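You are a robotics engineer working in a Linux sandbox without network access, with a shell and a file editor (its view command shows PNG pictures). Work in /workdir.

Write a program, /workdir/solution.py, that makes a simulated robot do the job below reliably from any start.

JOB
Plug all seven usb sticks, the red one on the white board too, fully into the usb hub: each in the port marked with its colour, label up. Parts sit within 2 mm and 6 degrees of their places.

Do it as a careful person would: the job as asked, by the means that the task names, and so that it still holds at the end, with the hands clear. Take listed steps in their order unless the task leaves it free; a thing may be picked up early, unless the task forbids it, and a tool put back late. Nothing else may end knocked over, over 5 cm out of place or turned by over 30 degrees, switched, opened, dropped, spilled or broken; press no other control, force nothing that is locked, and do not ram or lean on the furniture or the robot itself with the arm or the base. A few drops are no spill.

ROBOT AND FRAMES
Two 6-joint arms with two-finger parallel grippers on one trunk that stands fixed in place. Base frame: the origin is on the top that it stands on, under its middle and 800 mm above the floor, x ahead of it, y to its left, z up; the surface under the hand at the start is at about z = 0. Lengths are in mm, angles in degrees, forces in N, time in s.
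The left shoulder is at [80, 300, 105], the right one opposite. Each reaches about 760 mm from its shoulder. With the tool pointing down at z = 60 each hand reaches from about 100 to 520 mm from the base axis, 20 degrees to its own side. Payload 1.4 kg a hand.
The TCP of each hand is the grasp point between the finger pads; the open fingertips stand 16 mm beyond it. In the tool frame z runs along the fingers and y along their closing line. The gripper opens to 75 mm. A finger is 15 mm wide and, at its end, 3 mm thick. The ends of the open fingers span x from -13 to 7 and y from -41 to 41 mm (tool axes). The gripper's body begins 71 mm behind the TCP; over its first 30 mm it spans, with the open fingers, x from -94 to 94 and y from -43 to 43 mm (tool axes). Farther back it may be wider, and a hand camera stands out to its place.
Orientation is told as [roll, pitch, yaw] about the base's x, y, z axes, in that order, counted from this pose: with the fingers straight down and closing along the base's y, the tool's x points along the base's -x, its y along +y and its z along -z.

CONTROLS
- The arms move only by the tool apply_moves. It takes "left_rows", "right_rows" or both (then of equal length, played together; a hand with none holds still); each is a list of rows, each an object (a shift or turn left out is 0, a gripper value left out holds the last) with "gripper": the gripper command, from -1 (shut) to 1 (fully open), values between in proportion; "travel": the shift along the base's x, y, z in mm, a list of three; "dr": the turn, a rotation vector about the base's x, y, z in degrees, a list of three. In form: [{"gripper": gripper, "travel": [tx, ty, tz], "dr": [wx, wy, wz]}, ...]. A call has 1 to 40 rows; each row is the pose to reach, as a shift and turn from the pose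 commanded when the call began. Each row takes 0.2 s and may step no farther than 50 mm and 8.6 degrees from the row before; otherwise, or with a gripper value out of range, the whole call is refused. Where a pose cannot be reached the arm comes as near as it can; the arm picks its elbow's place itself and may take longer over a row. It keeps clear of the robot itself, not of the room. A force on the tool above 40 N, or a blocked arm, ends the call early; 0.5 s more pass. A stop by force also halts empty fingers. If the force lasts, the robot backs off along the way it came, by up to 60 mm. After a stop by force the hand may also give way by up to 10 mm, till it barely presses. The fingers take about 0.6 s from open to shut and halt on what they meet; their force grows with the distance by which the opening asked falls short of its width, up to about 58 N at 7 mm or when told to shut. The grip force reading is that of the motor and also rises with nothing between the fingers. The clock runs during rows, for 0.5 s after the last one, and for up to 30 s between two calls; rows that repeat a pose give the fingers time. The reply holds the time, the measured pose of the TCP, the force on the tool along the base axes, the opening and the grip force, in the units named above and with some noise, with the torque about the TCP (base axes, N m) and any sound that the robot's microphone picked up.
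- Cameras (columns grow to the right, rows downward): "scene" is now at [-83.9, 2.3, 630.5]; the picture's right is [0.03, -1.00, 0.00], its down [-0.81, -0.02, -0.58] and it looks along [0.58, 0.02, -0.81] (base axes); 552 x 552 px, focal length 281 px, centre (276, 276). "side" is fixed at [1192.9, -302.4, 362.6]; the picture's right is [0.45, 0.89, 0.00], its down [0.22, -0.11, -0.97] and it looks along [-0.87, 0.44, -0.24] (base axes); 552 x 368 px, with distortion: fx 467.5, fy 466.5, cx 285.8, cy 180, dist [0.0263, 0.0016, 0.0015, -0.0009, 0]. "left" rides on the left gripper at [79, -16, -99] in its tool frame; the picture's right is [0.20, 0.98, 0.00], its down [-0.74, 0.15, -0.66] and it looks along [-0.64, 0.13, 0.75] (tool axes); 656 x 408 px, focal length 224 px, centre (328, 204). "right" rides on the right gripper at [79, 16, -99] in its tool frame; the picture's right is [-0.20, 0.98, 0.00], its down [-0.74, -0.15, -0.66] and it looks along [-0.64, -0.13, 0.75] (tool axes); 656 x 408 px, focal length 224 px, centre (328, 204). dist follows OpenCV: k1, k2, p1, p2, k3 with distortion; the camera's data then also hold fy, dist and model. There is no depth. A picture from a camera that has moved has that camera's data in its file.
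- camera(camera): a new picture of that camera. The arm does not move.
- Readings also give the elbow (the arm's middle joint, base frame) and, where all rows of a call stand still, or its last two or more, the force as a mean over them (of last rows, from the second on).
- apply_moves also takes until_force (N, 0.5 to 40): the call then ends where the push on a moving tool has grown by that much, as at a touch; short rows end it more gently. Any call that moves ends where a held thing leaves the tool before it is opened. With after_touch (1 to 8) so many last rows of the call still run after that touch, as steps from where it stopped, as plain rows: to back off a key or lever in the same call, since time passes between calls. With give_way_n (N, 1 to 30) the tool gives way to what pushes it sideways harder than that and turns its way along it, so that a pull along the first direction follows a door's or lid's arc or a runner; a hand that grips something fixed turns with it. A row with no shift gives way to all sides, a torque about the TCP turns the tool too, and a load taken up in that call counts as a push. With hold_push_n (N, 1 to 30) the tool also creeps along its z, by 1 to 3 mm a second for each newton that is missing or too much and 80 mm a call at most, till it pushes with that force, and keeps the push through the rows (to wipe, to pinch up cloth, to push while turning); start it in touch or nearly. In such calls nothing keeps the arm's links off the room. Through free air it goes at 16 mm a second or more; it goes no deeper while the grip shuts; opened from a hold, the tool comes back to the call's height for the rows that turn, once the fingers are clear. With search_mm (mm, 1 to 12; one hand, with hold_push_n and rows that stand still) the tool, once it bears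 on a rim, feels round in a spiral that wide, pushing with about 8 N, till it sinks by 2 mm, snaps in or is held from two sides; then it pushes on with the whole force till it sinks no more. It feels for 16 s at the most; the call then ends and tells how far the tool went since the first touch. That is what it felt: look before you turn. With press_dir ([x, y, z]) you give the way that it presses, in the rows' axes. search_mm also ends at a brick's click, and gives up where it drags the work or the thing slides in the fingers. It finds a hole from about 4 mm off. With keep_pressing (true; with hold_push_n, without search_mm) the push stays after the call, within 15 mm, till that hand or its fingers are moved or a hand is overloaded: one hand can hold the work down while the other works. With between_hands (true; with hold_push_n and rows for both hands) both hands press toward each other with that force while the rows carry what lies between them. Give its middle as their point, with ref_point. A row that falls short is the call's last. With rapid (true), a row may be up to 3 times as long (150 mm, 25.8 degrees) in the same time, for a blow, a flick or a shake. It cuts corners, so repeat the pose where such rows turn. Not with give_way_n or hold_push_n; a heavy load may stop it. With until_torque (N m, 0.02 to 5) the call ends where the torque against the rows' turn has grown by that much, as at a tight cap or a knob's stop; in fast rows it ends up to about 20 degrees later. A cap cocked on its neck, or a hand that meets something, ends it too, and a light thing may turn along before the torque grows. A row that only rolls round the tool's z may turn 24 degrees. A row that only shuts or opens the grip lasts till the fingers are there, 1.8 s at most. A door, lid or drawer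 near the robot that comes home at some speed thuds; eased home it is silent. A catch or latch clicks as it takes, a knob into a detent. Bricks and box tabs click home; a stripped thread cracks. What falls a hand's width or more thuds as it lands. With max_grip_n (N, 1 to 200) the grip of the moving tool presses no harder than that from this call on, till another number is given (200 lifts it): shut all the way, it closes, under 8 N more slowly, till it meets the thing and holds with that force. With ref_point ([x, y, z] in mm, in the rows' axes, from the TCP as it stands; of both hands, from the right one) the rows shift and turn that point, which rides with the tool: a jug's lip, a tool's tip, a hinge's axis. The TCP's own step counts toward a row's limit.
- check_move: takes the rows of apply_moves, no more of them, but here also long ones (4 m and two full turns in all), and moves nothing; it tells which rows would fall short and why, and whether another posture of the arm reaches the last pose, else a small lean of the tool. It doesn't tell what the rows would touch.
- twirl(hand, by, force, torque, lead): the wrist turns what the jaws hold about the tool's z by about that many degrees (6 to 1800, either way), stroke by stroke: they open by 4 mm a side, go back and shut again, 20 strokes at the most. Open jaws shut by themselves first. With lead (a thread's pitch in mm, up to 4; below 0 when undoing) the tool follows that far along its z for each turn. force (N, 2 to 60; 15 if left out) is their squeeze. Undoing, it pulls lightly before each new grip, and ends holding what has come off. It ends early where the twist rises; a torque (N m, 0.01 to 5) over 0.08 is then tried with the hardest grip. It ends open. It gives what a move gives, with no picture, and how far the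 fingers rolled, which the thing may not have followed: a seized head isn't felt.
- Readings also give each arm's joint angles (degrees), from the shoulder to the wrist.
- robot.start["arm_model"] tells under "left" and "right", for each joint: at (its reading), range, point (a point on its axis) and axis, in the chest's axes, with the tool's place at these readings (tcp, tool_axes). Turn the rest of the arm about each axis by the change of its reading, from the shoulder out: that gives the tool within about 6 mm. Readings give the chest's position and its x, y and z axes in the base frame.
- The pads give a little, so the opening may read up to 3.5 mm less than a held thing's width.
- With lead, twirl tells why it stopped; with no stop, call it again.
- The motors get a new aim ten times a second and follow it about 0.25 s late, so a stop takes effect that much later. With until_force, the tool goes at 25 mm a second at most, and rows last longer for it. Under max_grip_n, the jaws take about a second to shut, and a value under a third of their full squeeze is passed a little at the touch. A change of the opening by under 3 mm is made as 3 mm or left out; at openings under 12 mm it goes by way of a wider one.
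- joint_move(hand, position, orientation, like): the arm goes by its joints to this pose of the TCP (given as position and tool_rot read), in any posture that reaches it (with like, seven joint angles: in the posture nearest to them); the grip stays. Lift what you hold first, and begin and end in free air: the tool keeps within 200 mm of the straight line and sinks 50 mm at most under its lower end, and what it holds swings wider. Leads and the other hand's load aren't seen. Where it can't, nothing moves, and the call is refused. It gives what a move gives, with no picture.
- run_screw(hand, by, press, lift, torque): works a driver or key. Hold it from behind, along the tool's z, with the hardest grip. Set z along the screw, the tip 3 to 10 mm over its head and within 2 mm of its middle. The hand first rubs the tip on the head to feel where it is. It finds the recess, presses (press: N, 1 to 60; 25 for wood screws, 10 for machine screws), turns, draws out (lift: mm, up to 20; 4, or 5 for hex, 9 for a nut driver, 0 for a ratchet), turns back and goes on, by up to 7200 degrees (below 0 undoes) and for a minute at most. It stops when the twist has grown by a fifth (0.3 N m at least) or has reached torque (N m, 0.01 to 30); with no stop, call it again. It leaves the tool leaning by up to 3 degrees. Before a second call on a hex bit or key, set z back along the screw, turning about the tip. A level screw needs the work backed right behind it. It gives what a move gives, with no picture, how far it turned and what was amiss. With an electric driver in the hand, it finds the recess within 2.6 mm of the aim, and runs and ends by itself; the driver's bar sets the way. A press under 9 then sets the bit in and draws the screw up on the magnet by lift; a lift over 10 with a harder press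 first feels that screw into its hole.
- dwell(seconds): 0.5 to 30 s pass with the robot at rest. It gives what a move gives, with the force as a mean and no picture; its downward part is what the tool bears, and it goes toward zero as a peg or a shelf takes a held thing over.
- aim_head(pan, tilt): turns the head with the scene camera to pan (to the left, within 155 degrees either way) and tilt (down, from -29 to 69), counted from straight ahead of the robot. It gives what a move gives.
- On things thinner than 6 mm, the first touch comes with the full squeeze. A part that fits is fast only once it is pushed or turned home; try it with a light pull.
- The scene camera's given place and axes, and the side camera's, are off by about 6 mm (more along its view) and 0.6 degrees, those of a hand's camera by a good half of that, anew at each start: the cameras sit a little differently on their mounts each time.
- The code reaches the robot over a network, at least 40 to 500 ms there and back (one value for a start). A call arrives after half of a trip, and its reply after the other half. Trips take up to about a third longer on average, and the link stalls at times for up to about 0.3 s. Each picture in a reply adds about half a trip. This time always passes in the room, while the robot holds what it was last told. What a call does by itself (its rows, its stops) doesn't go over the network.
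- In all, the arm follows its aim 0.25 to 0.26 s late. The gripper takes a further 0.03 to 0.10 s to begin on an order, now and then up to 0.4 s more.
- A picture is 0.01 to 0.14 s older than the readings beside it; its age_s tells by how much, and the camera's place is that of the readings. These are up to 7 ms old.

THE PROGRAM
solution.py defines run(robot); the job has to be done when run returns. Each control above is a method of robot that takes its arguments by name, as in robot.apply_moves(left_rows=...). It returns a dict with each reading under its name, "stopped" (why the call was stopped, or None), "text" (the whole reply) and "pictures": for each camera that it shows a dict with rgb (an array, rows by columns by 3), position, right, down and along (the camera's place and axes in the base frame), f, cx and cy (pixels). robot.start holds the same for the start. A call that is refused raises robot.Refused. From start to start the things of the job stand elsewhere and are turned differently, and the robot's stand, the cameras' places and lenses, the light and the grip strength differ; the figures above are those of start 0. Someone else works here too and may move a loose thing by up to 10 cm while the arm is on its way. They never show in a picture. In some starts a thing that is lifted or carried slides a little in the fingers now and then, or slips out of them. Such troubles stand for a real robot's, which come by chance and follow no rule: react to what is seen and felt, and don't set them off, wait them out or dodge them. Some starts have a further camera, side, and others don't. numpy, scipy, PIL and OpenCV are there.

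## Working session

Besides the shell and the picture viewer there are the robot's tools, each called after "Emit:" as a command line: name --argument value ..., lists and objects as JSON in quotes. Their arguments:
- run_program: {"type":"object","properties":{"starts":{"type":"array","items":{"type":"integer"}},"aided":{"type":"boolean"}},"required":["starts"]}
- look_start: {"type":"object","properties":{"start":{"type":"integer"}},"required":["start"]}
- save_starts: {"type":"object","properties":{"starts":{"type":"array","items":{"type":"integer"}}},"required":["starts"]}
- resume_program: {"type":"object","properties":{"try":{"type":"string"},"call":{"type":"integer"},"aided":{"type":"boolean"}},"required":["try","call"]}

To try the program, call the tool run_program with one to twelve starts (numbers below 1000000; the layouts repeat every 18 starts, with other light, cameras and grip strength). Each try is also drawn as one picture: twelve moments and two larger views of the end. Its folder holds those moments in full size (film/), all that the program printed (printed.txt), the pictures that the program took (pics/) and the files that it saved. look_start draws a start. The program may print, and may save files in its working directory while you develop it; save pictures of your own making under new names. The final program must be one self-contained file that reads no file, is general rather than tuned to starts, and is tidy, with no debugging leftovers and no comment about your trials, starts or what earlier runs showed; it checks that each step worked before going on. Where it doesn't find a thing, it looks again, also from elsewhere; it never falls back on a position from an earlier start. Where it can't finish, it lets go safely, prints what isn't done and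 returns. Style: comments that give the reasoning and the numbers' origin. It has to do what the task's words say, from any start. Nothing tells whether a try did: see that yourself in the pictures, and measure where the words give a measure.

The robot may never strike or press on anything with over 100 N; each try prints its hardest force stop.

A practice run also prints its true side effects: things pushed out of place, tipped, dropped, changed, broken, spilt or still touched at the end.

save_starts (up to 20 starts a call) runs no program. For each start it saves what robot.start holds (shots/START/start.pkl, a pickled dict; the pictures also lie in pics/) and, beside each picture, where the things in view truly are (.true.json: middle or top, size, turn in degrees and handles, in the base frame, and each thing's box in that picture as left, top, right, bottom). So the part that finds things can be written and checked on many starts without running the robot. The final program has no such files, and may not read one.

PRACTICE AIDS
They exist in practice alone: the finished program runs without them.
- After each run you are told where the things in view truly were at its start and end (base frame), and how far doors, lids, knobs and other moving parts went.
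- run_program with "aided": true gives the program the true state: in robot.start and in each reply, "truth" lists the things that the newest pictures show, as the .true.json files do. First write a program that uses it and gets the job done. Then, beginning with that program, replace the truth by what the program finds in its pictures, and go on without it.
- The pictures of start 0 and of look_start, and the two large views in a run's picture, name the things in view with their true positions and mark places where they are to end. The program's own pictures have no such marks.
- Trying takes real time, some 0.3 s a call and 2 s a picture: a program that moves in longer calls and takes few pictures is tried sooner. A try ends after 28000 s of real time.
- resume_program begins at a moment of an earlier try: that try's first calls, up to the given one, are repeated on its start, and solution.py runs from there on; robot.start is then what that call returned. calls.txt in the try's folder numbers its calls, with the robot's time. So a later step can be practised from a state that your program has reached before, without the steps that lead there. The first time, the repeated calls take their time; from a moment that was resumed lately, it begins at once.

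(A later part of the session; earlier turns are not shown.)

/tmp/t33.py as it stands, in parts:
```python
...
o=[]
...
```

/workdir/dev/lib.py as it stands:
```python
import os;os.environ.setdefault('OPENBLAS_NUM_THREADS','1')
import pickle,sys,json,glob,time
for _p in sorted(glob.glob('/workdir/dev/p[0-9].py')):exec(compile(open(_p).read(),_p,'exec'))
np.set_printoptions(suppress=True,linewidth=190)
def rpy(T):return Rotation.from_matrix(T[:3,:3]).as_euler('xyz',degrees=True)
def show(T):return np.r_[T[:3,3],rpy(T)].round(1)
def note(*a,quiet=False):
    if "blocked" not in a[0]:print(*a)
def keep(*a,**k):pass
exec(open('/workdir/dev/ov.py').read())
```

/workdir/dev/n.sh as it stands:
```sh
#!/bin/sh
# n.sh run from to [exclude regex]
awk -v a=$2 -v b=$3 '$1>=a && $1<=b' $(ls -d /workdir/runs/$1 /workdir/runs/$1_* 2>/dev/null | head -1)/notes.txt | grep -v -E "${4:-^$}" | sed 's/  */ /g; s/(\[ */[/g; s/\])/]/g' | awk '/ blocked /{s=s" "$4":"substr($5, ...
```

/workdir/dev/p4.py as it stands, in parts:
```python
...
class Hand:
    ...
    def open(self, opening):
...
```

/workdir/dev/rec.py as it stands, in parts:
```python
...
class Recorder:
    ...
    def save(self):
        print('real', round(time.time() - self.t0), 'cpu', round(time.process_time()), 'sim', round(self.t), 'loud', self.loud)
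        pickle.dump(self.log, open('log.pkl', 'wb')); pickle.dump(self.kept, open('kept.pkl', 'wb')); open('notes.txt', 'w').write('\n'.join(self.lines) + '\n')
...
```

Emit:
run_program --starts '[146,140,145,164,158,163,128]' --aided true

```text
start 146: the program ran to its end; ended at 583 s after 577 calls; force stops 0; side effects: none; picture: runs/027_start146/film.png
truly, at the start (base frame, mm): usb stick middle [621.0, 393.0, 17.0], turned -89.0 degrees; usb stick middle [317.0, 23.0, 4.0], turned -10.0 degrees; usb stick middle [81.0, -123.0, 4.0], turned 73.0 degrees; usb stick middle [159.0, -11.0, 4.0], turned 115.0 degrees; usb stick middle [137.0, -240.0, 4.0], turned 170.0 degrees; usb stick middle [420.0, -91.0, 4.0], turned 120.0 degrees; usb stick middle [424.0, 24.0, 4.0], turned -175.0 degrees; bench scale middle [375.0, -350.0, 9.0], turned -90.0 degrees; camera target plate middle [474.0, 314.0, 14.0], turned -91.0 degrees; crimp pin middle [354.0, 344.0, 3.0], turned -59.0 degrees; copier power key middle [540.0, -316.0, 46.0], slid to -0.0 (shut 0.0, open 2.0); copier copy key middle [540.0, -360.0, 46.0], slid to -0.0 (shut 0.0, open 2.0); dowel pin middle [366.0, 141.0, 29.0], turned -90.0 degrees; bench scale tare button middle [289.0, -405.0, 19.0], slid to -0.0 (shut 0.0, open 2.0); copier check key middle [540.0, -400.0, 46.0], slid to -0.0 (shut 0.0, open 2.0); dowel pin middle [314.0, 141.0, 29.0], turned -90.0 degrees
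truly, at the end (base frame, mm): usb stick middle [187.0, 319.0, 23.0], turned 178.0 degrees; usb stick middle [317.0, 23.0, 4.0], turned -10.0 degrees; usb stick middle [81.0, -123.0, 4.0], turned 73.0 degrees; usb stick middle [159.0, -11.0, 4.0], turned 115.0 degrees; usb stick middle [137.0, -240.0, 4.0], turned 170.0 degrees; usb stick middle [420.0, -91.0, 4.0], turned 120.0 degrees; usb stick middle [424.0, 24.0, 4.0], turned -175.0 degrees; bench scale middle [375.0, -350.0, 9.0], turned -90.0 degrees; bench scale tare button middle [289.0, -405.0, 19.0], slid to -0.0 (shut 0.0, open 2.0); copier check key middle [540.0, -400.0, 46.0], slid to -0.0 (shut 0.0, open 2.0); red test lead middle [345.0, 544.0, 3.0]; copier copy key middle [540.0, -360.0, 46.0], slid to -0.0 (shut 0.0, open 2.0); copier erase key middle [540.0, -440.0, 46.0], slid to -0.0 (shut 0.0, open 2.0); steel parts dish middle [340.0, -540.0, 21.0], turned -90.0 degrees; camera target plate middle [474.0, 314.0, 14.0], turned -91.0 degrees; copier power key middle [540.0, -316.0, 46.0], slid to -0.0 (shut 0.0, open 2.0)
truly, parts that move: copier power key slides from 0 (shut) to 2 (open) mm: -0 at the start, -0 to -0 on the way, -0 at the end; copier copy key slides from 0 (shut) to 2 (open) mm: -0 at the start, -0 to -0 on the way, -0 at the end; bench scale tare button slides from 0 (shut) to 2 (open) mm: -0 at the start, -0 to -0 on the way, -0 at the end; copier check key slides from 0 (shut) to 2 (open) mm: -0 at the start, -0 to -0 on the way, -0 at the end; copier erase key slides from 0 (shut) to 2 (open) mm: -0 at the start, -0 to -0 on the way, -0 at the end; pendant reverse key slides from 0 (shut) to 2 (open) mm: -0 at the start, -0 to -0 on the way, -0 at the end; pendant minus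 key slides from 0 (shut) to 2 (open) mm: -0 at the start, -0 to -0 on the way, -0 at the end
108 red in 7.2 left
113 red in 7.1 left
123 red in 7.3 left
128 red in 7.1 left
138 red in 7.0 left
144 red in 6.9 left
154 red in 7.3 left
159 red in 7.2 left
169 red in 7.0 left
174 red in 6.9 left
184 red in 6.7 left
['  291 red left (0, 6, -33.5) to red', '  335   swept red [ 3.7 -0.3 -1.9] [ 3.7 -1.4 -2.5] [-2.5 -1.4 -3. ]', '  342   pushed red 18.0 [ 7.3 -0.1  0.3] [-0.9  1.5 -0.3]', '  348   pushed red 20.0 [7.8 0.4 0.4] [ 0.4  3.5 -2.2]', '  386   pushed red 20.0 [ 7.9  3.  -2. ] [-0.7  1.7  0.1]', '  423   pushed red 20.0 [ 7.8  2.6 -2.3] [-1.5  1.8  0.1]', '  461   pushed red 20.0 [ 7.8  2.9 -2. ] [-0.4  0.9 -0.1]', '  499   pushed red 20.0 [ 7.9  2.8 -1.9] [-3.4  2.3 -0.6]', '  538   pushed red 20.0 [ 8.3  2.7 -2.5] [-2.   1.   0.5]', '  574   pushed red 20.0 [ 7.9  2.9 -2.4] [-1.   1.2  0.4]']
Not plugged in: red, white, green, orange, black, yellow, blue
{'re': 6.3}
real 1343 cpu 183 sim 583 loud 13

start 140: the program ran to its end; ended at 351 s after 221 calls; force stops 0; side effects: none; picture: runs/027_start140/film.png
truly, at the start (base frame, mm): usb stick middle [647.0, 389.0, 17.0], turned -91.0 degrees; usb stick middle [181.0, -177.0, 4.0], turned 43.0 degrees; usb stick middle [433.0, -155.0, 4.0], turned -98.0 degrees; usb stick middle [171.0, -86.0, 4.0], turned 70.0 degrees; usb stick middle [386.0, 258.0, 4.0], turned 25.0 degrees; usb stick middle [430.0, -12.0, 4.0], turned -19.0 degrees; usb stick middle [322.0, -92.0, 4.0], turned -123.0 degrees; bench scale middle [375.0, -350.0, 9.0], turned -90.0 degrees; crimp pin middle [354.0, 344.0, 3.0], turned -59.0 degrees; camera target plate middle [498.0, 316.0, 14.0], turned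 -93.0 degrees; copier power key middle [540.0, -316.0, 46.0], slid to -0.0 (shut 0.0, open 2.0); copier copy key middle [540.0, -360.0, 46.0], slid to -0.0 (shut 0.0, open 2.0); dowel pin middle [366.0, 141.0, 29.0], turned -90.0 degrees; bench scale tare button middle [289.0, -405.0, 19.0], slid to -0.0 (shut 0.0, open 2.0); dowel pin middle [314.0, 141.0, 29.0], turned -90.0 degrees; pin stand middle [340.0, 115.0, 9.0], turned -90.0 degrees
truly, at the end (base frame, mm): usb stick middle [193.0, 318.0, 23.0], turned 180.0 degrees; usb stick middle [181.0, -177.0, 4.0], turned 43.0 degrees; usb stick middle [433.0, -155.0, 4.0], turned -98.0 degrees; usb stick middle [171.0, -86.0, 4.0], turned 70.0 degrees; usb stick middle [386.0, 258.0, 4.0], turned 25.0 degrees; usb stick middle [430.0, -12.0, 4.0], turned -19.0 degrees; usb stick middle [322.0, -92.0, 4.0], turned -123.0 degrees; bench scale middle [375.0, -350.0, 9.0], turned -90.0 degrees; bench scale tare button middle [289.0, -405.0, 19.0], slid to -0.0 (shut 0.0, open 2.0); crimp pin middle [354.0, 344.0, 3.0], turned -59.0 degrees; copier check key middle [540.0, -400.0, 46.0], slid to -0.0 (shut 0.0, open 2.0); copier erase key middle [540.0, -440.0, 46.0], slid to -0.0 (shut 0.0, open 2.0); copier copy key middle [540.0, -360.0, 46.0], slid to -0.0 (shut 0.0, open 2.0); red test lead middle [345.0, 544.0, 3.0]; steel parts dish middle [340.0, -540.0, 21.0], turned -90.0 degrees; copier power key middle [540.0, -316.0, 46.0], slid to -0.0 (shut 0.0, open 2.0)
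truly, parts that move: copier power key slides from 0 (shut) to 2 (open) mm: -0 at the start, -0 to -0 on the way, -0 at the end; copier copy key slides from 0 (shut) to 2 (open) mm: -0 at the start, -0 to -0 on the way, -0 at the end; bench scale tare button slides from 0 (shut) to 2 (open) mm: -0 at the start, -0 to -0 on the way, -0 at the end; copier check key slides from 0 (shut) to 2 (open) mm: -0 at the start, -0 to -0 on the way, -0 at the end; copier erase key slides from 0 (shut) to 2 (open) mm: -0 at the start, -0 to -0 on the way, -0 at the end; pendant minus key slides from 0 (shut) to 2 (open) mm: -0 at the start, -0 to -0 on the way, -0 at the end; pendant reverse key slides from 0 (shut) to 2 (open) mm: -0 at the start, -0 to -0 on the way, -0 at the end; pendant run key slides from 0 (shut) to 2 (open) mm: -0 at the start, -0 to -0 on the way, -0 at the end
['  295 red left (0, 6, -31) to red', '  335   swept red [ 4.2 -1.1 -1.5] [ 3.9 -1.  -1.9] [-2.5 -0.4 -1. ]', '  342   pushed red 18.0 [13.6  1.5  0.5] [-1.   2.7  2.3]']
Not plugged in: white, green, orange, black, yellow, blue
{'re': 12.4}
real 960 cpu 174 sim 351 loud 0

start 145: the program ran to its end; ended at 428 s after 208 calls; force stops 0; side effects: none; picture: runs/027_start145/film.png
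truly, at the start (base frame, mm): usb stick middle [605.0, 405.0, 17.0], turned -91.0 degrees; usb stick middle [387.0, 324.0, 4.0], turned 91.0 degrees; usb stick middle [257.0, -89.0, 4.0], turned 80.0 degrees; usb stick middle [313.0, -28.0, 4.0], turned 69.0 degrees; usb stick middle [277.0, -186.0, 4.0], turned -177.0 degrees; usb stick middle [411.0, 19.0, 4.0], turned -180.0 degrees; usb stick middle [367.0, -160.0, 4.0], turned 84.0 degrees; camera target plate middle [456.0, 332.0, 14.0], turned -93.0 degrees; bench scale middle [375.0, -350.0, 9.0], turned -90.0 degrees; crimp pin middle [354.0, 344.0, 3.0], turned -59.0 degrees; copier power key middle [540.0, -316.0, 46.0], slid to -0.0 (shut 0.0, open 2.0); copier copy key middle [540.0, -360.0, 46.0], slid to -0.0 (shut 0.0, open 2.0); dowel pin middle [366.0, 141.0, 29.0], turned -90.0 degrees; bench scale tare button middle [289.0, -405.0, 19.0], slid to -0.0 (shut 0.0, open 2.0); copier check key middle [540.0, -400.0, 46.0], slid to -0.0 (shut 0.0, open 2.0); dowel pin middle [314.0, 141.0, 29.0], turned -90.0 degrees
truly, at the end (base frame, mm): usb stick middle [193.0, 319.0, 23.0], turned 176.0 degrees; usb stick middle [387.0, 324.0, 4.0], turned 91.0 degrees; usb stick middle [257.0, -89.0, 4.0], turned 80.0 degrees; usb stick middle [313.0, -28.0, 4.0], turned 69.0 degrees; usb stick middle [277.0, -186.0, 4.0], turned -177.0 degrees; usb stick middle [411.0, 19.0, 4.0], turned -180.0 degrees; usb stick middle [367.0, -160.0, 4.0], turned 84.0 degrees; bench scale middle [375.0, -350.0, 9.0], turned -90.0 degrees; bench scale tare button middle [289.0, -405.0, 19.0], slid to -0.0 (shut 0.0, open 2.0); crimp pin middle [354.0, 344.0, 3.0], turned -59.0 degrees; camera target plate middle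 [456.0, 332.0, 14.0], turned -93.0 degrees; copier check key middle [540.0, -400.0, 46.0], slid to -0.0 (shut 0.0, open 2.0); steel parts dish middle [340.0, -540.0, 21.0], turned -90.0 degrees; copier erase key middle [540.0, -440.0, 46.0], slid to -0.0 (shut 0.0, open 2.0); red test lead middle [345.0, 544.0, 3.0]; copier copy key middle [540.0, -360.0, 46.0], slid to -0.0 (shut 0.0, open 2.0)
truly, parts that move: copier power key slides from 0 (shut) to 2 (open) mm: -0 at the start, -0 to -0 on the way, -0 at the end; copier copy key slides from 0 (shut) to 2 (open) mm: -0 at the start, -0 to -0 on the way, -0 at the end; bench scale tare button slides from 0 (shut) to 2 (open) mm: -0 at the start, -0 to -0 on the way, -0 at the end; copier check key slides from 0 (shut) to 2 (open) mm: -0 at the start, -0 to -0 on the way, -0 at the end; copier erase key slides from 0 (shut) to 2 (open) mm: -0 at the start, -0 to -0 on the way, -0 at the end; pendant reverse key slides from 0 (shut) to 2 (open) mm: -0 at the start, -0 to -0 on the way, -0 at the end
['  350 red left (0, 0, -31) to red', '  408   swept red [ 4.1 -0.5 -1.1] [ 3.9 -1.  -1.7] [-2.5 -2.3 -4.1]', '  416   pushed red 18.0 [12.7  1.3  1.8] [-3.6  0.6 -1.8]']
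Not plugged in: white, green, orange, black, yellow, blue
{'re': 12.4}
real 981 cpu 173 sim 428 loud 0

start 164: the program ran to its end; ended at 504 s after 387 calls; force stops 0; side effects: none; picture: runs/027_start164/film.png
truly, at the start (base frame, mm): usb stick middle [621.0, 393.0, 17.0], turned -89.0 degrees; usb stick middle [317.0, 23.0, 4.0], turned -10.0 degrees; usb stick middle [81.0, -123.0, 4.0], turned 73.0 degrees; usb stick middle [159.0, -11.0, 4.0], turned 115.0 degrees; usb stick middle [137.0, -240.0, 4.0], turned 170.0 degrees; usb stick middle [420.0, -91.0, 4.0], turned 120.0 degrees; usb stick middle [424.0, 24.0, 4.0], turned -175.0 degrees; bench scale middle [375.0, -350.0, 9.0], turned -90.0 degrees; camera target plate middle [474.0, 314.0, 14.0], turned -91.0 degrees; crimp pin middle [354.0, 344.0, 3.0], turned -59.0 degrees; copier power key middle [540.0, -316.0, 46.0], slid to -0.0 (shut 0.0, open 2.0); copier copy key middle [540.0, -360.0, 46.0], slid to -0.0 (shut 0.0, open 2.0); dowel pin middle [366.0, 141.0, 29.0], turned -90.0 degrees; bench scale tare button middle [289.0, -405.0, 19.0], slid to -0.0 (shut 0.0, open 2.0); copier check key middle [540.0, -400.0, 46.0], slid to -0.0 (shut 0.0, open 2.0); dowel pin middle [314.0, 141.0, 29.0], turned -90.0 degrees
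truly, at the end (base frame, mm): usb stick middle [193.0, 319.0, 23.0], turned 177.0 degrees; usb stick middle [317.0, 23.0, 4.0], turned -10.0 degrees; usb stick middle [81.0, -123.0, 4.0], turned 73.0 degrees; usb stick middle [159.0, -11.0, 4.0], turned 115.0 degrees; usb stick middle [137.0, -240.0, 4.0], turned 170.0 degrees; usb stick middle [420.0, -91.0, 4.0], turned 120.0 degrees; usb stick middle [424.0, 24.0, 4.0], turned -175.0 degrees; bench scale middle [375.0, -350.0, 9.0], turned -90.0 degrees; bench scale tare button middle [289.0, -405.0, 19.0], slid to -0.0 (shut 0.0, open 2.0); red test lead middle [345.0, 544.0, 3.0]; copier check key middle [540.0, -400.0, 46.0], slid to -0.0 (shut 0.0, open 2.0); copier erase key middle [540.0, -440.0, 46.0], slid to -0.0 (shut 0.0, open 2.0); copier copy key middle [540.0, -360.0, 46.0], slid to -0.0 (shut 0.0, open 2.0); steel parts dish middle [340.0, -540.0, 21.0], turned -90.0 degrees; camera target plate middle [474.0, 314.0, 14.0], turned -91.0 degrees; copier power key middle [540.0, -316.0, 46.0], slid to -0.0 (shut 0.0, open 2.0)
truly, parts that move: copier power key slides from 0 (shut) to 2 (open) mm: -0 at the start, -0 to -0 on the way, -0 at the end; copier copy key slides from 0 (shut) to 2 (open) mm: -0 at the start, -0 to -0 on the way, -0 at the end; bench scale tare button slides from 0 (shut) to 2 (open) mm: -0 at the start, -0 to -0 on the way, -0 at the end; copier check key slides from 0 (shut) to 2 (open) mm: -0 at the start, -0 to -0 on the way, -0 at the end; copier erase key slides from 0 (shut) to 2 (open) mm: -0 at the start, -0 to -0 on the way, -0 at the end; pendant reverse key slides from 0 (shut) to 2 (open) mm: -0 at the start, -0 to -0 on the way, -0 at the end; pendant minus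 key slides from 0 (shut) to 2 (open) mm: -0 at the start, -0 to -0 on the way, -0 at the end; pendant run key slides from 0 (shut) to 2 (open) mm: -0 at the start, -0 to -0 on the way, -0 at the end
105 red in 10.2 left
110 red in 9.9 left
120 red in 10.4 left
126 red in 10.3 left
136 red in 10.4 left
141 red in 10.5 left
['  308 red left (0, 6, -33.5) to red', '  353   swept red [ 2.6 -0.8 -1.3] [ 2.6 -1.6 -2.2] [-1.5 -0.1 -3.9]', '  360   pushed red 18.0 [10.6  0.3  0.5] [-4.   2.  -1.4]', '  402   pushed red 20.0 [ 9.6  2.6 -1.9] [-2.9  0.2  0. ]', '  447   pushed red 20.0 [ 9.5  2.8 -2. ] [ 1.9  1.2 -1.3]', '  493   pushed red 20.0 [12.9  1.9 -1.9] [1.1 1.4 0.3]']
Not plugged in: white, green, orange, black, yellow, blue
{'re': 12.4}
real 1167 cpu 177 sim 504 loud 6

start 158: the program ran to its end; ended at 789 s after 461 calls; force stops 0; side effects: none; picture: runs/027_start158/film.png
truly, at the start (base frame, mm): usb stick middle [647.0, 389.0, 17.0], turned -91.0 degrees; usb stick middle [181.0, -177.0, 4.0], turned 43.0 degrees; usb stick middle [433.0, -155.0, 4.0], turned -98.0 degrees; usb stick middle [171.0, -86.0, 4.0], turned 70.0 degrees; usb stick middle [386.0, 258.0, 4.0], turned 25.0 degrees; usb stick middle [430.0, -12.0, 4.0], turned -19.0 degrees; usb stick middle [322.0, -92.0, 4.0], turned -123.0 degrees; bench scale middle [375.0, -350.0, 9.0], turned -90.0 degrees; crimp pin middle [354.0, 344.0, 3.0], turned -59.0 degrees; camera target plate middle [498.0, 316.0, 14.0], turned -93.0 degrees; copier power key middle [540.0, -316.0, 46.0], slid to -0.0 (shut 0.0, open 2.0); copier copy key middle [540.0, -360.0, 46.0], slid to -0.0 (shut 0.0, open 2.0); dowel pin middle [366.0, 141.0, 29.0], turned -90.0 degrees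; bench scale tare button middle [289.0, -405.0, 19.0], slid to -0.0 (shut 0.0, open 2.0); copier check key middle [540.0, -400.0, 46.0], slid to -0.0 (shut 0.0, open 2.0); dowel pin middle [314.0, 141.0, 29.0], turned -90.0 degrees
truly, at the end (base frame, mm): usb stick middle [402.0, 29.0, 4.0], turned -120.0 degrees; usb stick middle [181.0, -177.0, 4.0], turned 43.0 degrees; usb stick middle [433.0, -155.0, 4.0], turned -98.0 degrees; usb stick middle [171.0, -86.0, 4.0], turned 70.0 degrees; usb stick middle [386.0, 258.0, 4.0], turned 25.0 degrees; usb stick middle [433.0, -14.0, 4.0], turned -18.0 degrees; usb stick middle [322.0, -92.0, 4.0], turned -123.0 degrees; bench scale middle [375.0, -350.0, 9.0], turned -90.0 degrees; bench scale tare button middle [289.0, -405.0, 19.0], slid to -0.0 (shut 0.0, open 2.0); copier check key middle [540.0, -400.0, 46.0], slid to -0.0 (shut 0.0, open 2.0); copier erase key middle [540.0, -440.0, 46.0], slid to -0.0 (shut 0.0, open 2.0); copier copy key middle [540.0, -360.0, 46.0], slid to -0.0 (shut 0.0, open 2.0); red test lead middle [345.0, 544.0, 3.0]; steel parts dish middle [340.0, -540.0, 21.0], turned -90.0 degrees; copier power key middle [540.0, -316.0, 46.0], slid to -0.0 (shut 0.0, open 2.0); camera target plate middle [498.0, 316.0, 14.0], turned -93.0 degrees
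truly, parts that move: copier power key slides from 0 (shut) to 2 (open) mm: -0 at the start, -0 to -0 on the way, -0 at the end; copier copy key slides from 0 (shut) to 2 (open) mm: -0 at the start, -0 to -0 on the way, -0 at the end; bench scale tare button slides from 0 (shut) to 2 (open) mm: -0 at the start, -0 to -0 on the way, -0 at the end; copier check key slides from 0 (shut) to 2 (open) mm: -0 at the start, -0 to -0 on the way, -0 at the end; copier erase key slides from 0 (shut) to 2 (open) mm: -0 at the start, -0 to -0 on the way, -0 at the end; pendant reverse key slides from 0 (shut) to 2 (open) mm: -0 at the start, -0 to -0 on the way, -0 at the end; pendant minus key slides from 0 (shut) to 2 (open) mm: -0 at the start, -0 to -0 on the way, -0 at the end; pendant run key slides from 0 (shut) to 2 (open) mm: -0 at the start, -0 to -0 on the way, -0 at the end
115   swept red [ 0.9  1.3 -0.5] [0.2 0.8 0.2] [-5.5  1.2 -0.5]
122 !! red left (0, 6, -31) red stopped in row 29 (left hand): the held thing left the tool; the commanded pose is now the m
161 !! red left (0, 6, -33.5) red stopped in row 17 (left hand): the held thing left the tool; the commanded pose is now the
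165 !! lost red it is not where it seemed to be
196 !! lost red it is not where it seemed to be
200 !! lost red it is not where it seemed to be
231 !! lost red it is not where it seemed to be
['  309 red left (0, 6, -31) to red', '  351   swept red [0.4 1.2 0.1] [0.5 1.  0.2] [-4.7  1.5 -3. ]', '  374   swept red [ 0.  -1.1  0.2] [ 0.1 -2.   0.2] [-5.3 -1.1 -0.4]', '  399   swept red [ 0.9  1.3 -0.5] [0.2 0.8 0.2] [-5.5  1.2 -0.5]', '  505 red left (0, 6, -33.5) to red']
Not plugged in: red, white, green, orange, black, yellow, blue
{}
real 1520 cpu 220 sim 789 loud 7

start 163: the program ran to its end; ended at 340 s after 206 calls; force stops 0; side effects: none; picture: runs/027_start163/film.png
truly, at the start (base frame, mm): usb stick middle [605.0, 405.0, 17.0], turned -91.0 degrees; usb stick middle [387.0, 324.0, 4.0], turned 91.0 degrees; usb stick middle [257.0, -89.0, 4.0], turned 80.0 degrees; usb stick middle [313.0, -28.0, 4.0], turned 69.0 degrees; usb stick middle [277.0, -186.0, 4.0], turned -177.0 degrees; usb stick middle [411.0, 19.0, 4.0], turned -180.0 degrees; usb stick middle [367.0, -160.0, 4.0], turned 84.0 degrees; camera target plate middle [456.0, 332.0, 14.0], turned -93.0 degrees; bench scale middle [375.0, -350.0, 9.0], turned -90.0 degrees; crimp pin middle [354.0, 344.0, 3.0], turned -59.0 degrees; copier power key middle [540.0, -316.0, 46.0], slid to -0.0 (shut 0.0, open 2.0); copier copy key middle [540.0, -360.0, 46.0], slid to -0.0 (shut 0.0, open 2.0); dowel pin middle [366.0, 141.0, 29.0], turned -90.0 degrees; bench scale tare button middle [289.0, -405.0, 19.0], slid to -0.0 (shut 0.0, open 2.0); copier check key middle [540.0, -400.0, 46.0], slid to -0.0 (shut 0.0, open 2.0); dowel pin middle [314.0, 141.0, 29.0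], turned -90.0 degrees
truly, at the end (base frame, mm): usb stick middle [193.0, 319.0, 23.0], turned 176.0 degrees; usb stick middle [387.0, 324.0, 4.0], turned 91.0 degrees; usb stick middle [257.0, -89.0, 4.0], turned 80.0 degrees; usb stick middle [313.0, -28.0, 4.0], turned 69.0 degrees; usb stick middle [277.0, -186.0, 4.0], turned -177.0 degrees; usb stick middle [411.0, 19.0, 4.0], turned -180.0 degrees; usb stick middle [367.0, -160.0, 4.0], turned 84.0 degrees; bench scale middle [375.0, -350.0, 9.0], turned -90.0 degrees; crimp pin middle [354.0, 344.0, 3.0], turned -59.0 degrees; bench scale tare button middle [289.0, -405.0, 19.0], slid to -0.0 (shut 0.0, open 2.0); camera target plate middle [456.0, 332.0, 14.0], turned -93.0 degrees; copier check key middle [540.0, -400.0, 46.0], slid to -0.0 (shut 0.0, open 2.0); steel parts dish middle [340.0, -540.0, 21.0], turned -90.0 degrees; red test lead middle [345.0, 544.0, 3.0]; copier copy key middle [540.0, -360.0, 46.0], slid to -0.0 (shut 0.0, open 2.0); copier power key middle [540.0, -316.0, 46.0], slid to -0.0 (shut 0.0, open 2.0)
truly, parts that move: copier power key slides from 0 (shut) to 2 (open) mm: -0 at the start, -0 to -0 on the way, -0 at the end; copier copy key slides from 0 (shut) to 2 (open) mm: -0 at the start, -0 to -0 on the way, -0 at the end; bench scale tare button slides from 0 (shut) to 2 (open) mm: -0 at the start, -0 to -0 on the way, -0 at the end; copier check key slides from 0 (shut) to 2 (open) mm: -0 at the start, -0 to -0 on the way, -0 at the end; copier erase key slides from 0 (shut) to 2 (open) mm: -0 at the start, -0 to -0 on the way, -0 at the end; pendant reverse key slides from 0 (shut) to 2 (open) mm: -0 at the start, -0 to -0 on the way, -0 at the end; pendant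 stop key slides from 0 (shut) to 2 (open) mm: -0 at the start, -0 to -0 on the way, -0 at the end; pendant minus key slides from 0 (shut) to 2 (open) mm: -0 at the start, -0 to -0 on the way, -0 at the end
['  284 red left (0, 0, -31) to red', '  324   swept red [ 4.2 -0.5 -1.3] [ 4.1 -0.8 -1.5] [-3.4 -0.8 -2.8]', '  330   pushed red 18.0 [12.8  2.2  1.8] [-0.1  2.7  1.6]']
Not plugged in: white, green, orange, black, yellow, blue
{'re': 12.8}
real 920 cpu 173 sim 340 loud 0

start 128: the program ran to its end; ended at 456 s after 301 calls; force stops 0; side effects: none; picture: runs/027_start128/film.png
truly, at the start (base frame, mm): usb stick middle [621.0, 393.0, 17.0], turned -89.0 degrees; usb stick middle [317.0, 23.0, 4.0], turned -10.0 degrees; usb stick middle [81.0, -123.0, 4.0], turned 73.0 degrees; usb stick middle [159.0, -11.0, 4.0], turned 115.0 degrees; usb stick middle [137.0, -240.0, 4.0], turned 170.0 degrees; usb stick middle [420.0, -91.0, 4.0], turned 120.0 degrees; usb stick middle [424.0, 24.0, 4.0], turned -175.0 degrees; bench scale middle [375.0, -350.0, 9.0], turned -90.0 degrees; camera target plate middle [474.0, 314.0, 14.0], turned -91.0 degrees; crimp pin middle [354.0, 344.0, 3.0], turned -59.0 degrees; copier power key middle [540.0, -316.0, 46.0], slid to -0.0 (shut 0.0, open 2.0); copier copy key middle [540.0, -360.0, 46.0], slid to -0.0 (shut 0.0, open 2.0); dowel pin middle [366.0, 141.0, 29.0], turned -90.0 degrees; bench scale tare button middle [289.0, -405.0, 19.0], slid to -0.0 (shut 0.0, open 2.0); dowel pin middle [314.0, 141.0, 29.0], turned -90.0 degrees; pin stand middle [340.0, 115.0, 9.0], turned -90.0 degrees
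truly, at the end (base frame, mm): usb stick middle [192.0, 319.0, 23.0], turned 178.0 degrees; usb stick middle [317.0, 23.0, 4.0], turned -10.0 degrees; usb stick middle [81.0, -123.0, 4.0], turned 73.0 degrees; usb stick middle [159.0, -11.0, 4.0], turned 115.0 degrees; usb stick middle [137.0, -240.0, 4.0], turned 170.0 degrees; usb stick middle [420.0, -91.0, 4.0], turned 120.0 degrees; usb stick middle [424.0, 24.0, 4.0], turned -175.0 degrees; bench scale middle [375.0, -350.0, 9.0], turned -90.0 degrees; bench scale tare button middle [289.0, -405.0, 19.0], slid to -0.0 (shut 0.0, open 2.0); red test lead middle [345.0, 544.0, 3.0]; copier check key middle [540.0, -400.0, 46.0], slid to -0.0 (shut 0.0, open 2.0); copier erase key middle [540.0, -440.0, 46.0], slid to -0.0 (shut 0.0, open 2.0); copier copy key middle [540.0, -360.0, 46.0], slid to -0.0 (shut 0.0, open 2.0); steel parts dish middle [340.0, -540.0, 21.0], turned -90.0 degrees; camera target plate middle [474.0, 314.0, 14.0], turned -91.0 degrees; copier power key middle [540.0, -316.0, 46.0], slid to -0.0 (shut 0.0, open 2.0)
truly, parts that move: copier power key slides from 0 (shut) to 2 (open) mm: -0 at the start, -0 to -0 on the way, -0 at the end; copier copy key slides from 0 (shut) to 2 (open) mm: -0 at the start, -0 to -0 on the way, -0 at the end; bench scale tare button slides from 0 (shut) to 2 (open) mm: -0 at the start, -0 to -0 on the way, -0 at the end; copier check key slides from 0 (shut) to 2 (open) mm: -0 at the start, -0 to -0 on the way, -0 at the end; copier erase key slides from 0 (shut) to 2 (open) mm: -0 at the start, -0 to -0 on the way, -0 at the end; pendant reverse key slides from 0 (shut) to 2 (open) mm: -0 at the start, -0 to -0 on the way, -0 at the end; pendant minus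 key slides from 0 (shut) to 2 (open) mm: -0 at the start, -0 to -0 on the way, -0 at the end; pendant stop key slides from 0 (shut) to 2 (open) mm: -0 at the start, -0 to -0 on the way, -0 at the end
68 !! red left (-90, -28, 0) 122 it is no longer under the hand
120 red in 10.5 left
125 red in 10.4 left
['  345 red left (0, 6, -33.5) to red', '  394   swept red [ 3.9 -1.1 -2.1] [ 4.4 -1.2 -1.8] [-4.8 -0.3 -2.2]', '  401   pushed red 18.0 [10.3  1.   0.6] [-2.1  2.9  1. ]', '  446   pushed red 20.0 [10.8  2.8 -1.4] [0.2 0.7 0.1]']
Not plugged in: white, green, orange, black, yellow, blue
{'re': 11.3}
real 1104 cpu 175 sim 456 loud 3
```

```bash
cd /workdir; cat /tmp/t33.py; dev/n.sh 027_start146 85 130; echo; dev/n.sh 027_start158 88 170 "hub|leads"
```

```text
exec(open('/workdir/dev/lib.py').read())
import sys
run=sys.argv[1];calls=list(map(int,sys.argv[2:]))
o=[]
for V in kept(run,calls=calls):
    T=V.fit[0] if getattr(V,'fit',None) else inv(V.pose)@V.S
    o.append(overlay(V,T,V.colour,half=(70,55),sc=2 if len(calls)>6 else 3))
    t=near_truth(V,V.pose@T)
    print(V.call,V.tag,middle_of(V.pose@T).round(1),rpy(V.pose@T).round(),t and (t['centre'],t['yaw'],t.get('tilt')))
sheet(o,4 if len(calls)>6 else 3)
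 86 296 inspect red 0.78 ((0.49), [0.5, -0.4, 0.4, 0.2, 0.6, 0.3])
 92 305 grasp [-0.6 0.5 0.2 -0.1 -0.3 -0.1] 20.0 [1. 0.4 0.2]
 97 319 load red 0.7 None ((0.47), [0.9, 0.9, 0.7, -0. , -1. , 1. ])
 97 319 hub (1.3, [1. , 3.9, 0.1], [-0.1, -0.1, 0.2])
 101 326 load red 0.72 None ((0.39), [-0.2, -0.6, -0.8, -0. , 2.8, -1.5])
 101 326 hub (1.9, [1.8, 3.7, -0.7], [0.1, -0.2, 0.1])
 101 326 touch red [ 0.2 4.3 -1.4] [-0. 4.3 -1.2 0.1 7.2 -7.4] grip [-0.1 0.5 0.1 -0. 2.3 -0.9] [-2.5 -0.3 -0.6]
 103 335 load red 0.73 None ((0.46), [-0.1, -0.1, -0.2, 0. , 0.8, -0.3])
 103 335 hub (2.2, [1.6, 4.6, -0.6], [0.1, -0.2, 0.3])
 103 335 swept red [ 3.7 -0.3 -1.9] [ 3.7 -1.4 -2.5] [-2.5 -1.4 -3. ]
 103 335 dropped rows [26] of 27
 104 342 pushed red 18.0 [ 7.3 -0.1 0.3] [-0.9 1.5 -0.3]
 104 342 dropped rows [26] of 27
 105 348 pushed red 20.0 [7.8 0.4 0.4] [ 0.4 3.5 -2.2]
 108 351 hub (2.9, [0.9, 3.9, -0.3], [-0. , -0.1, 0.2])
 108 351 depth red 0.74 6 ((0.45), [7.2, 0.1, -0.9, -0. , 2.5, -2.5])
 108 351 red in 7.2 left
 113 370 hub (1.9, [1.1, 4. , -0.7], [0.1, -0.2, 0.2])
 113 370 depth red 0.71 3 ((0.43), [7.1, -0.3, -0.9, -0.1, 2.9, -3. ])
 113 370 red in 7.1 left
 119 380 grasp [-0.4 0.8 0.3 -0.1 0.1 0.1] 19.5 [0.9 2. 0.1]
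 120 386 pushed red 20.0 [ 7.9 3. -2. ] [-0.7 1.7 0.1]
 123 389 hub (2.4, [0.8, 4.7, -0.5], [0. , -0.1, 0.3])
 123 389 depth red 0.7 6 ((0.46), [7.3, -0.3, -0.5, -0. , 1.4, -2.5])
 123 389 red in 7.3 left
 128 408 hub (1.2, [1.3, 4.3, -0.9], [0.1, -0.2, 0.1])
 128 408 depth red 0.73 6 ((0.43), [7.1, -0.3, -0.8, 0.2, 2.2, -2.7])
 128 408 red in 7.1 left

 90 320 grasp [ 0.3 -0.1 0.7 -0.2 0.2 -0. ] 20.0 [ 0.1 0. -0.2]
 95 334 load red 0.61 None ((0.59), [1. , -0.9, 1.8, 0. , -2.7, -0.7])
 99 342 load red 0.64 None ((0.48), [-0.4, -0.7, -1.2, 0. , 3.9, -2. ])
 99 342 touch red [-0.4 5.6 -1.8] [-0.1 5.2 -2.6 0.4 8.6 -8.1] grip [ 1.6 -1.5 0.6 0.1 1.4 -3. ] [-5.4 -0.3 -0.4]
 101 351 load red 0.67 ((0.6), False) ((0.47), [-0. , -0.1, -0. , 0. , 0.2, -0.3])
 101 351 swept red [0.4 1.2 0.1] [0.5 1. 0.2] [-4.7 1.5 -3. ]
 102 355 drawn back [-5.3 -0.4 1.1]
 105 360 load red 0.67 ((0.63), False) ((0.49), [-0. , -0.1, -0. , 0. , 0.1, -0.2])
 105 360 touch red [ 0.6 5. -0.3] [-0. 5.2 0.3 0.4 4.9 -6. ] grip [ 0.9 -1.3 1.2 0.2 1.8 -3.4] [-2.1 3.2 0. ]
 108 374 load red 0.65 ((0.6), False) ((0.47), [-0. , -0.1, -0. , 0. , 0.2, -0.2])
 108 374 swept red [ 0. -1.1 0.2] [ 0.1 -2. 0.2] [-5.3 -1.1 -0.4]
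 109 377 drawn back [-5.3 -0.4 0.8]
 112 382 load red 0.56 None ((0.52), [-0.3, -0.9, -0.3, 0. , 1.3, -1.3])
 112 382 touch red [-0.5 4.3 -1.4] [ 0. 4. -1.9 0.4 5.5 -7.3] grip [ 1.1 -2.5 0.3 0.2 3. -4.6] [-1.7 0.9 -1. ]
 115 399 load red 0.62 ((0.62), False) ((0.52), [-0. , -0.2, 0.1, 0. , -0.4, -0.2])
 115 399 swept red [ 0.9 1.3 -0.5] [0.2 0.8 0.2] [-5.5 1.2 -0.5]
 116 402 ?? left ["left hand out of reach, approached as far as the arm can: row 8 (row 8: the arm would meet the robot's body; short by 4.0 mm and 1"]
 116 402 drawn back [-2.4 1.5 0.9]
 120 409 load red 0.57 ((0.67), False) ((0.54), [-0.1, -0.4, 0.3, 0. , -1.1, -0.4])
 120 409 touch red [ 0.1 4.2 -0.5] [-0. 4.3 -0.3 -0. 3.3 -6.5] grip [ 0.8 -2.8 0.8 0.2 1.7 -5.1] [-2.2 0.6 -0.3]
 122 427 !! red left (0, 6, -31) red stopped in row 29 (left hand): the held thing left the tool; the commanded pose is now the measured one
 122 427 dropped rows [0 1 2 3 4] of 5
 126 443 set [ -7.4 11.8 -16.9 3.8 2.3 0.1] [-0.5 1.8 4.1]
 128 446 plan [('left', (0, 6, -33.5), 'red')]
 130 454 inspect red 0.52 ((0.35), [-9.7, -9.1, -1.5, -0.1, -0.2, 9.1])
 130 454 plan [('left', (180, -8, 0), [-96.0, 45.0], ('left', (0, 6, -33.5), 'red')]
 133 467 inspect red 0.77 ((0.45), [0.3, -3.2, 0.6, 0.6, -0.8, -0.5])
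 133 467 red left (180, -8, 0) to 125
 135 470 inspect red 0.8 ((0.47), [0.2, 0.2, -0.4, 0.3, 0.4, -0.4])
 139 478 grasp [ 0.6 -0.2 1.1 0.1 0. 0. ] 18.8 [ 0.5 -1.3 0. ]
 144 488 load red 0.7 ((0.52), False) ((0.52), [2.2, -0.8, -1.8, -0. , -0.1, -0.9])
 145 491 set [-0.5 0. 1.2 0. -0. -0. ] [ 0. -2. 0.5]
 147 494 plan [('left', (0, 6, -33.5), 'red')]
 150 505 inspect red 0.76 ((0.39), [0.9, 2.5, -0.6, -0.2, 0.5, -0.3])
 150 505 red left (0, 6, -33.5) to red
 153 510 inspect red 0.77 ((0.51), [0. , -0.2, -0. , 0.3, 0.5, 0.2])
 159 520 grasp [ 0.5 -1. -0.5 0.1 -0.1 0.3] 20.0 [ 0.1 -0.1 0.2]
 161 526 !! red left (0, 6, -33.5) red stopped in row 17 (left hand): the held thing left the tool; the commanded pose is now the measured one
 BLOCKED  red:l(0,-14,31) red:l(0,-7,31)
 163 529 plan [('left', (0, -8, 0), [-126.0, 45.0], ('left', (0, 0, -36), 'red')]
 165 534 !! lost red it is not where it seemed to be
```

```bash
cd /workdir; python3 /tmp/t33.py 027_start146 101 103 108 113 123 184; cp /tmp/m.png /tmp/m1.png; python3 /tmp/t33.py 027_start158 95 99 101 112 120 144; python3 -c "
from PIL import Image
a,b=Image.open('/tmp/m1.png'),Image.open('/tmp/m.png');o=Image.new('RGB',(a.width,a.height+b.height));o.paste(a,(0,0));o.paste(b,(0,a.height));o.save('/tmp/m.png');print(o.size)"
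```

```text
101 load [190.8 325.3  24.3] [-0.  7. -8.] ([181.0, 327.0, 26.0], 174.0, 4)
103 load [193.9 319.9  22.1] [-0.  4. -8.] ([185.0, 320.0, 23.0], 175.0, 1)
108 depth [196.4 318.7  23.1] [-0.  2. -4.] ([188.0, 319.0, 24.0], 177.0, 3)
113 depth [196.5 318.8  22.8] [-0.  3. -4.] ([188.0, 319.0, 24.0], 177.0, 3)
123 depth [196.4 319.1  22.7] [-0.  1. -4.] ([188.0, 319.0, 24.0], 177.0, 3)
184 depth [196.6 319.4  21.9] [-0.  1. -4.] ([187.0, 320.0, 24.0], 177.0, 2)
95 load [178.9 317.2  66.7] [ 0.  1. -8.] ([175.0, 318.0, 68.0], 173.0, 11)
99 load [185.6 328.   24.2] [ 1.  8. -9.] ([181.0, 329.0, 26.0], 174.0, 13)
101 load [185.9 322.5  24.3] [ 1.  5. -8.] ([181.0, 324.0, 26.0], 177.0, 12)
112 load [184.8 326.4  23.3] [ 1.  6. -9.] ([181.0, 328.0, 24.0], 176.0, 16)
120 load [185.1 326.2  23. ] [ 1.  3. -8.] ([181.0, 327.0, 24.0], 177.0, 18)
144 load [219.   71.7  60. ] [ 0.  0. 43.] ([219.0, 77.0, 62.0], -136.0, 1)
(1260, 1320)
```

View /tmp/m.png

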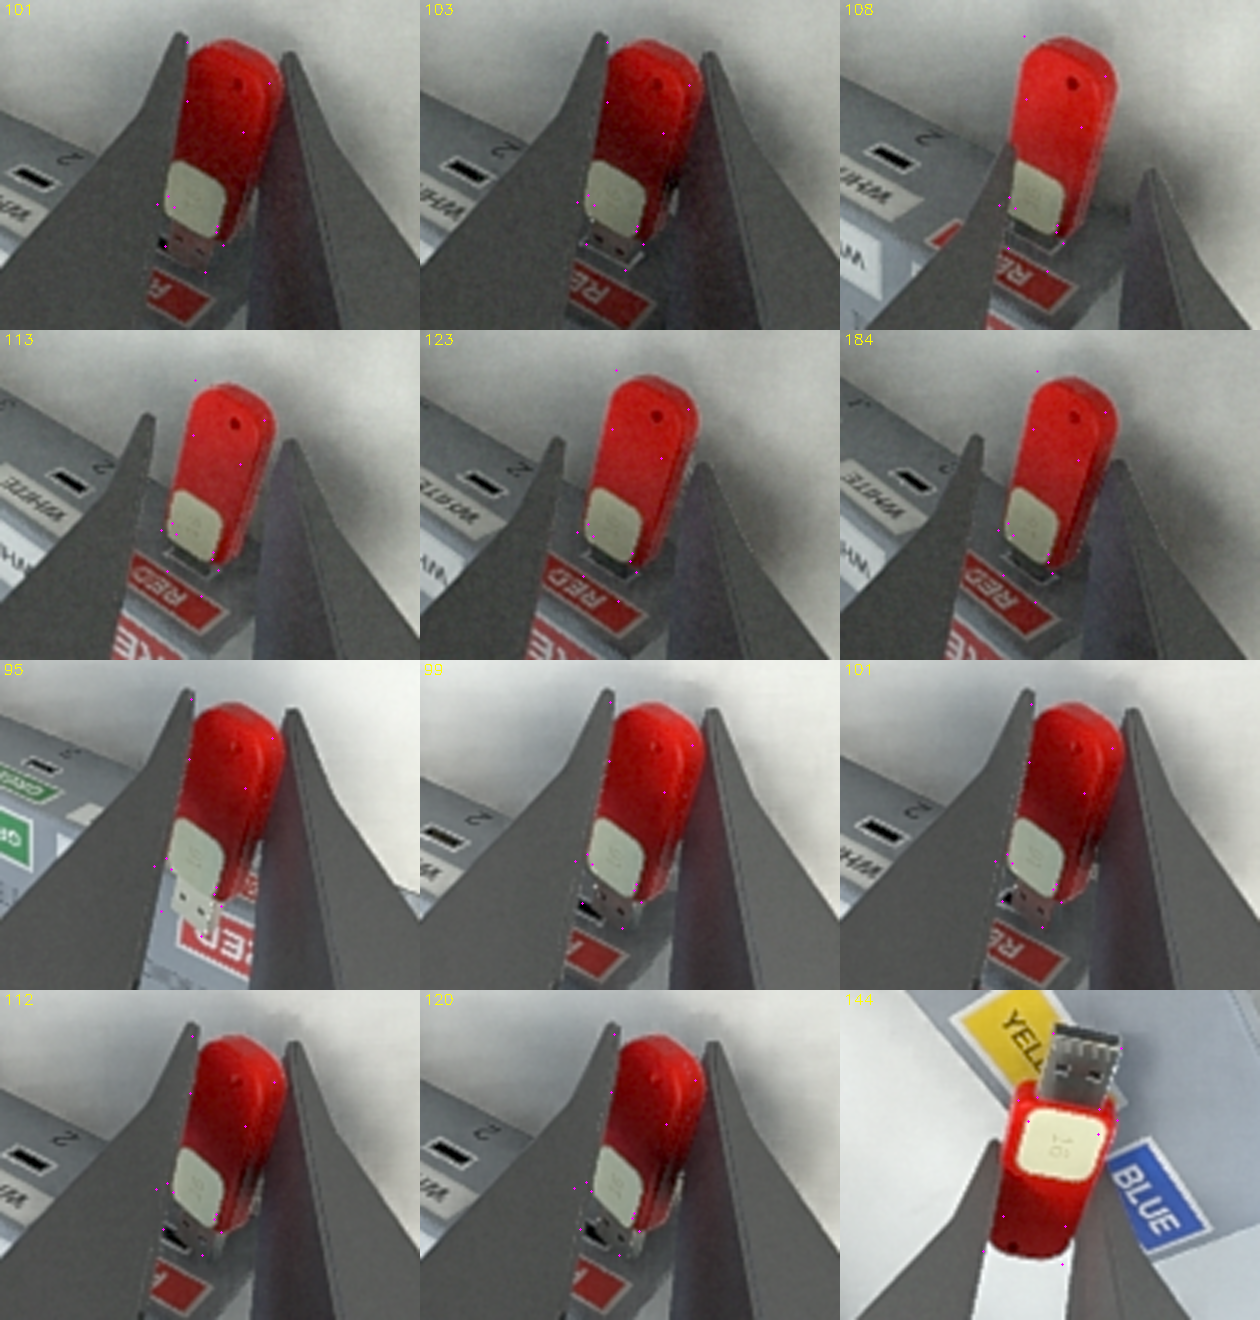

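```bash
cd /workdir; cat dev/lib.py; cat /tmp/t34.py; cat /tmp/t35.py | head -30; for s in 146 164 128 140 145; do echo $s; grep -E "pushed|red in|depth red|grasp" runs/027_start$s/notes.txt | tail -12 | cut -c1-130 | sed 's/  */ /g'; done | head -70
```

```text
import os;os.environ.setdefault('OPENBLAS_NUM_THREADS','1')
import pickle,sys,json,glob,time
for _p in sorted(glob.glob('/workdir/dev/p[0-9].py')):exec(compile(open(_p).read(),_p,'exec'))
np.set_printoptions(suppress=True,linewidth=190)
def rpy(T):return Rotation.from_matrix(T[:3,:3]).as_euler('xyz',degrees=True)
def show(T):return np.r_[T[:3,3],rpy(T)].round(1)
def note(*a,quiet=False):
    if "blocked" not in a[0]:print(*a)
def keep(*a,**k):pass
exec(open('/workdir/dev/ov.py').read())
import pickle,sys,numpy as np
np.set_printoptions(suppress=True,linewidth=190)
run,side,a,b=sys.argv[1],sys.argv[2],int(sys.argv[3]),int(sys.argv[4])
L=pickle.load(open(f'/workdir/runs/{run}/log.pkl','rb'))
for n,k,o in L[1:]:
    if a<=o['call']<=b:
        if n=='apply_moves':
            r=k.get(side+'_rows')
            if r:print(o['call'],len(r),'g',r[0].get('gripper'),k.get('max_grip_n'),'to',np.round(r[-1]['travel'],1),'| pos',o[side+'_position'],o[side+'_tool_rot'],'F',o[side+'_force'],'w',o[side+'_grip_width'],o[side+'_grasp_force'],(o['stopped'] or '')[:30],'REACH' if 'out of reach' in o['text'] else '')
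        elif n=='check_move' and len(sys.argv)>5 and 'short' in o['text']:print('  chk',o['text'][:int(sys.argv[5])])
exec(open('/workdir/dev/lib.py').read())
hub=(frame((25.5,0,0)),(25.5,160,46),0)
for name,y in(('red',138),('white',92)):
  for depth in (13.5,7):
    print(name,depth,'pitch 0 3 6 9 12 15 18')
    for roll in (-42,-37,-33,-28,28,33,37,42):
        print('%4d'%roll,' '.join('%5.1f'%clearance(frame((depth-13.5,y,23))@Grip(0,p,roll).pose,27,[hub,SURROUNDINGS[0]]) for p in(0,3,6,9,12,15,18)),end='  |' if roll in(-42,-33,28,37) else '\n')
146
 174 522 depth red 0.76 6 ((0.43), ([ 6.9, -0.3, -0.6, 0.1, 1.5, -3. ]))
 174 522 red in 6.9 left
 180 531 grasp [ 0.5 0.2 0.6 -0.1 -0. -0.2] 18.8 [-1.7 1.2 -0.2]
 181 538 pushed red 20.0 [ 8.3 2.7 -2.5] [-2. 1. 0.5]
 184 540 depth red 0.74 6 ((0.44), ([ 6.7, -0.3, -0.5, -0.2, 1.3, -2.9]))
 184 540 red in 6.7 left
 189 560 depth red 0.69 7 ((0.47), ([ 7.8, -0.3, -0.5, 0. , -1.6, -1.5]))
 189 560 red in 7.8 left
 195 568 grasp [-0.3 1.6 0.5 0. 0. -0. ] 19.5 [-0.5 0.8 0.2]
 196 574 pushed red 20.0 [ 7.9 2.9 -2.4] [-1. 1.2 0.4]
 199 576 depth red 0.72 3 ((0.45), ([ 6.3, -0.2, -0.4, 0. , 0.8, -2.3]))
 199 576 red in 6.3 left
164
 126 432 depth red 0.76 6 ((0.44), ([10.3, 0. , -0.6, 0.3, 1.2, -1.5]))
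 126 432 red in 10.3 left
 132 441 grasp [ 0. 0.8 0.6 -0.1 -0. -0.2] 19.8 [-0.3 1.7 -0.2]
 133 447 pushed red 20.0 [ 9.5 2.8 -2. ] [ 1.9 1.2 -1.3]
 136 450 depth red 0.77 9 ((0.47), ([10.4, -0. , -0.4, -0. , 0.7, -1.9]))
 136 450 red in 10.4 left
 141 475 depth red 0.74 6 ((0.46), ([10.5, -0.2, -0.6, 0.3, 1.5, -2.1]))
 141 475 red in 10.5 left
 147 486 grasp [ 0.7 1. 1.2 -0.1 0.3 -0.1] 18.9 [ 0.3 0.3 -0.9]
 148 493 pushed red 20.0 [12.9 1.9 -1.9] [1.1 1.4 0.3]
 151 496 depth red 0.66 9 ((0.47), ([12.4, -0.2, -0.5, 0.5, 0.3, -2.8]))
 151 496 red in 12.4 left
128
 85 314 grasp [-0.9 0.3 -0.1 -0.3 -0.3 -0.1] 55.9 [2.2 1. 1.1]
 105 362 grasp [ 0.4 -0.7 0.2 0.1 -0.1 0. ] 19.9 [ 0.8 -0.2 0.7]
 117 401 pushed red 18.0 [10.3 1. 0.6] [-2.1 2.9 1. ]
 120 404 depth red 0.76 9 ((0.47), ([10.5, 0.5, -0.6, -0.2, 1. , 0.2]))
 120 404 red in 10.5 left
 125 429 depth red 0.78 6 ((0.45), ([10.4, 0.1, -0.5, 0. , 1.3, -0.3]))
 125 429 red in 10.4 left
 131 439 grasp [ 0.1 0.3 0.1 -0. 0.1 -0.1] 19.6 [-0.3 2.4 0.6]
 132 446 pushed red 20.0 [10.8 2.8 -1.4] [0.2 0.7 0.1]
 135 449 depth red 0.71 6 ((0.47), ([11.3, 0.1, -0.4, 0.4, 0.3, -1.3]))
 135 449 red in 11.3 left
140
 75 263 grasp [-2.4 -0.3 -0.3 -0.2 -0.3 0.2] 55.8 [2.5 0. 0.4]
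 93 305 grasp [ 0.6 -1. -0.4 0.2 -0.1 0.1] 20.1 [-0.4 -0.1 0.9]
 105 342 pushed red 18.0 [13.6 1.5 0.5] [-1. 2.7 2.3]
 108 345 depth red 0.8 9 ((0.47), ([12.4, 0.6, -0.6, 0. , 0.8, -0.1]))
 108 345 red in 12.4 left
145
 71 316 grasp [-1.4 0.9 1. -0.2 -0.3 -0.2] 55.7 [-1.8 -0.2 0.2]
 90 369 grasp [-0.9 -0.9 -0.8 0.1 0.1 0. ] 19.7 [ 0.1 0.5 -0.9]
 103 416 pushed red 18.0 [12.7 1.3 1.8] [-3.6 0.6 -1.8]
 106 420 depth red 0.58 9 ((0.49), ([12.4, -0.2, -0.3, -0.2, 0.2, -3.1]))
 106 420 red in 12.4 left
```

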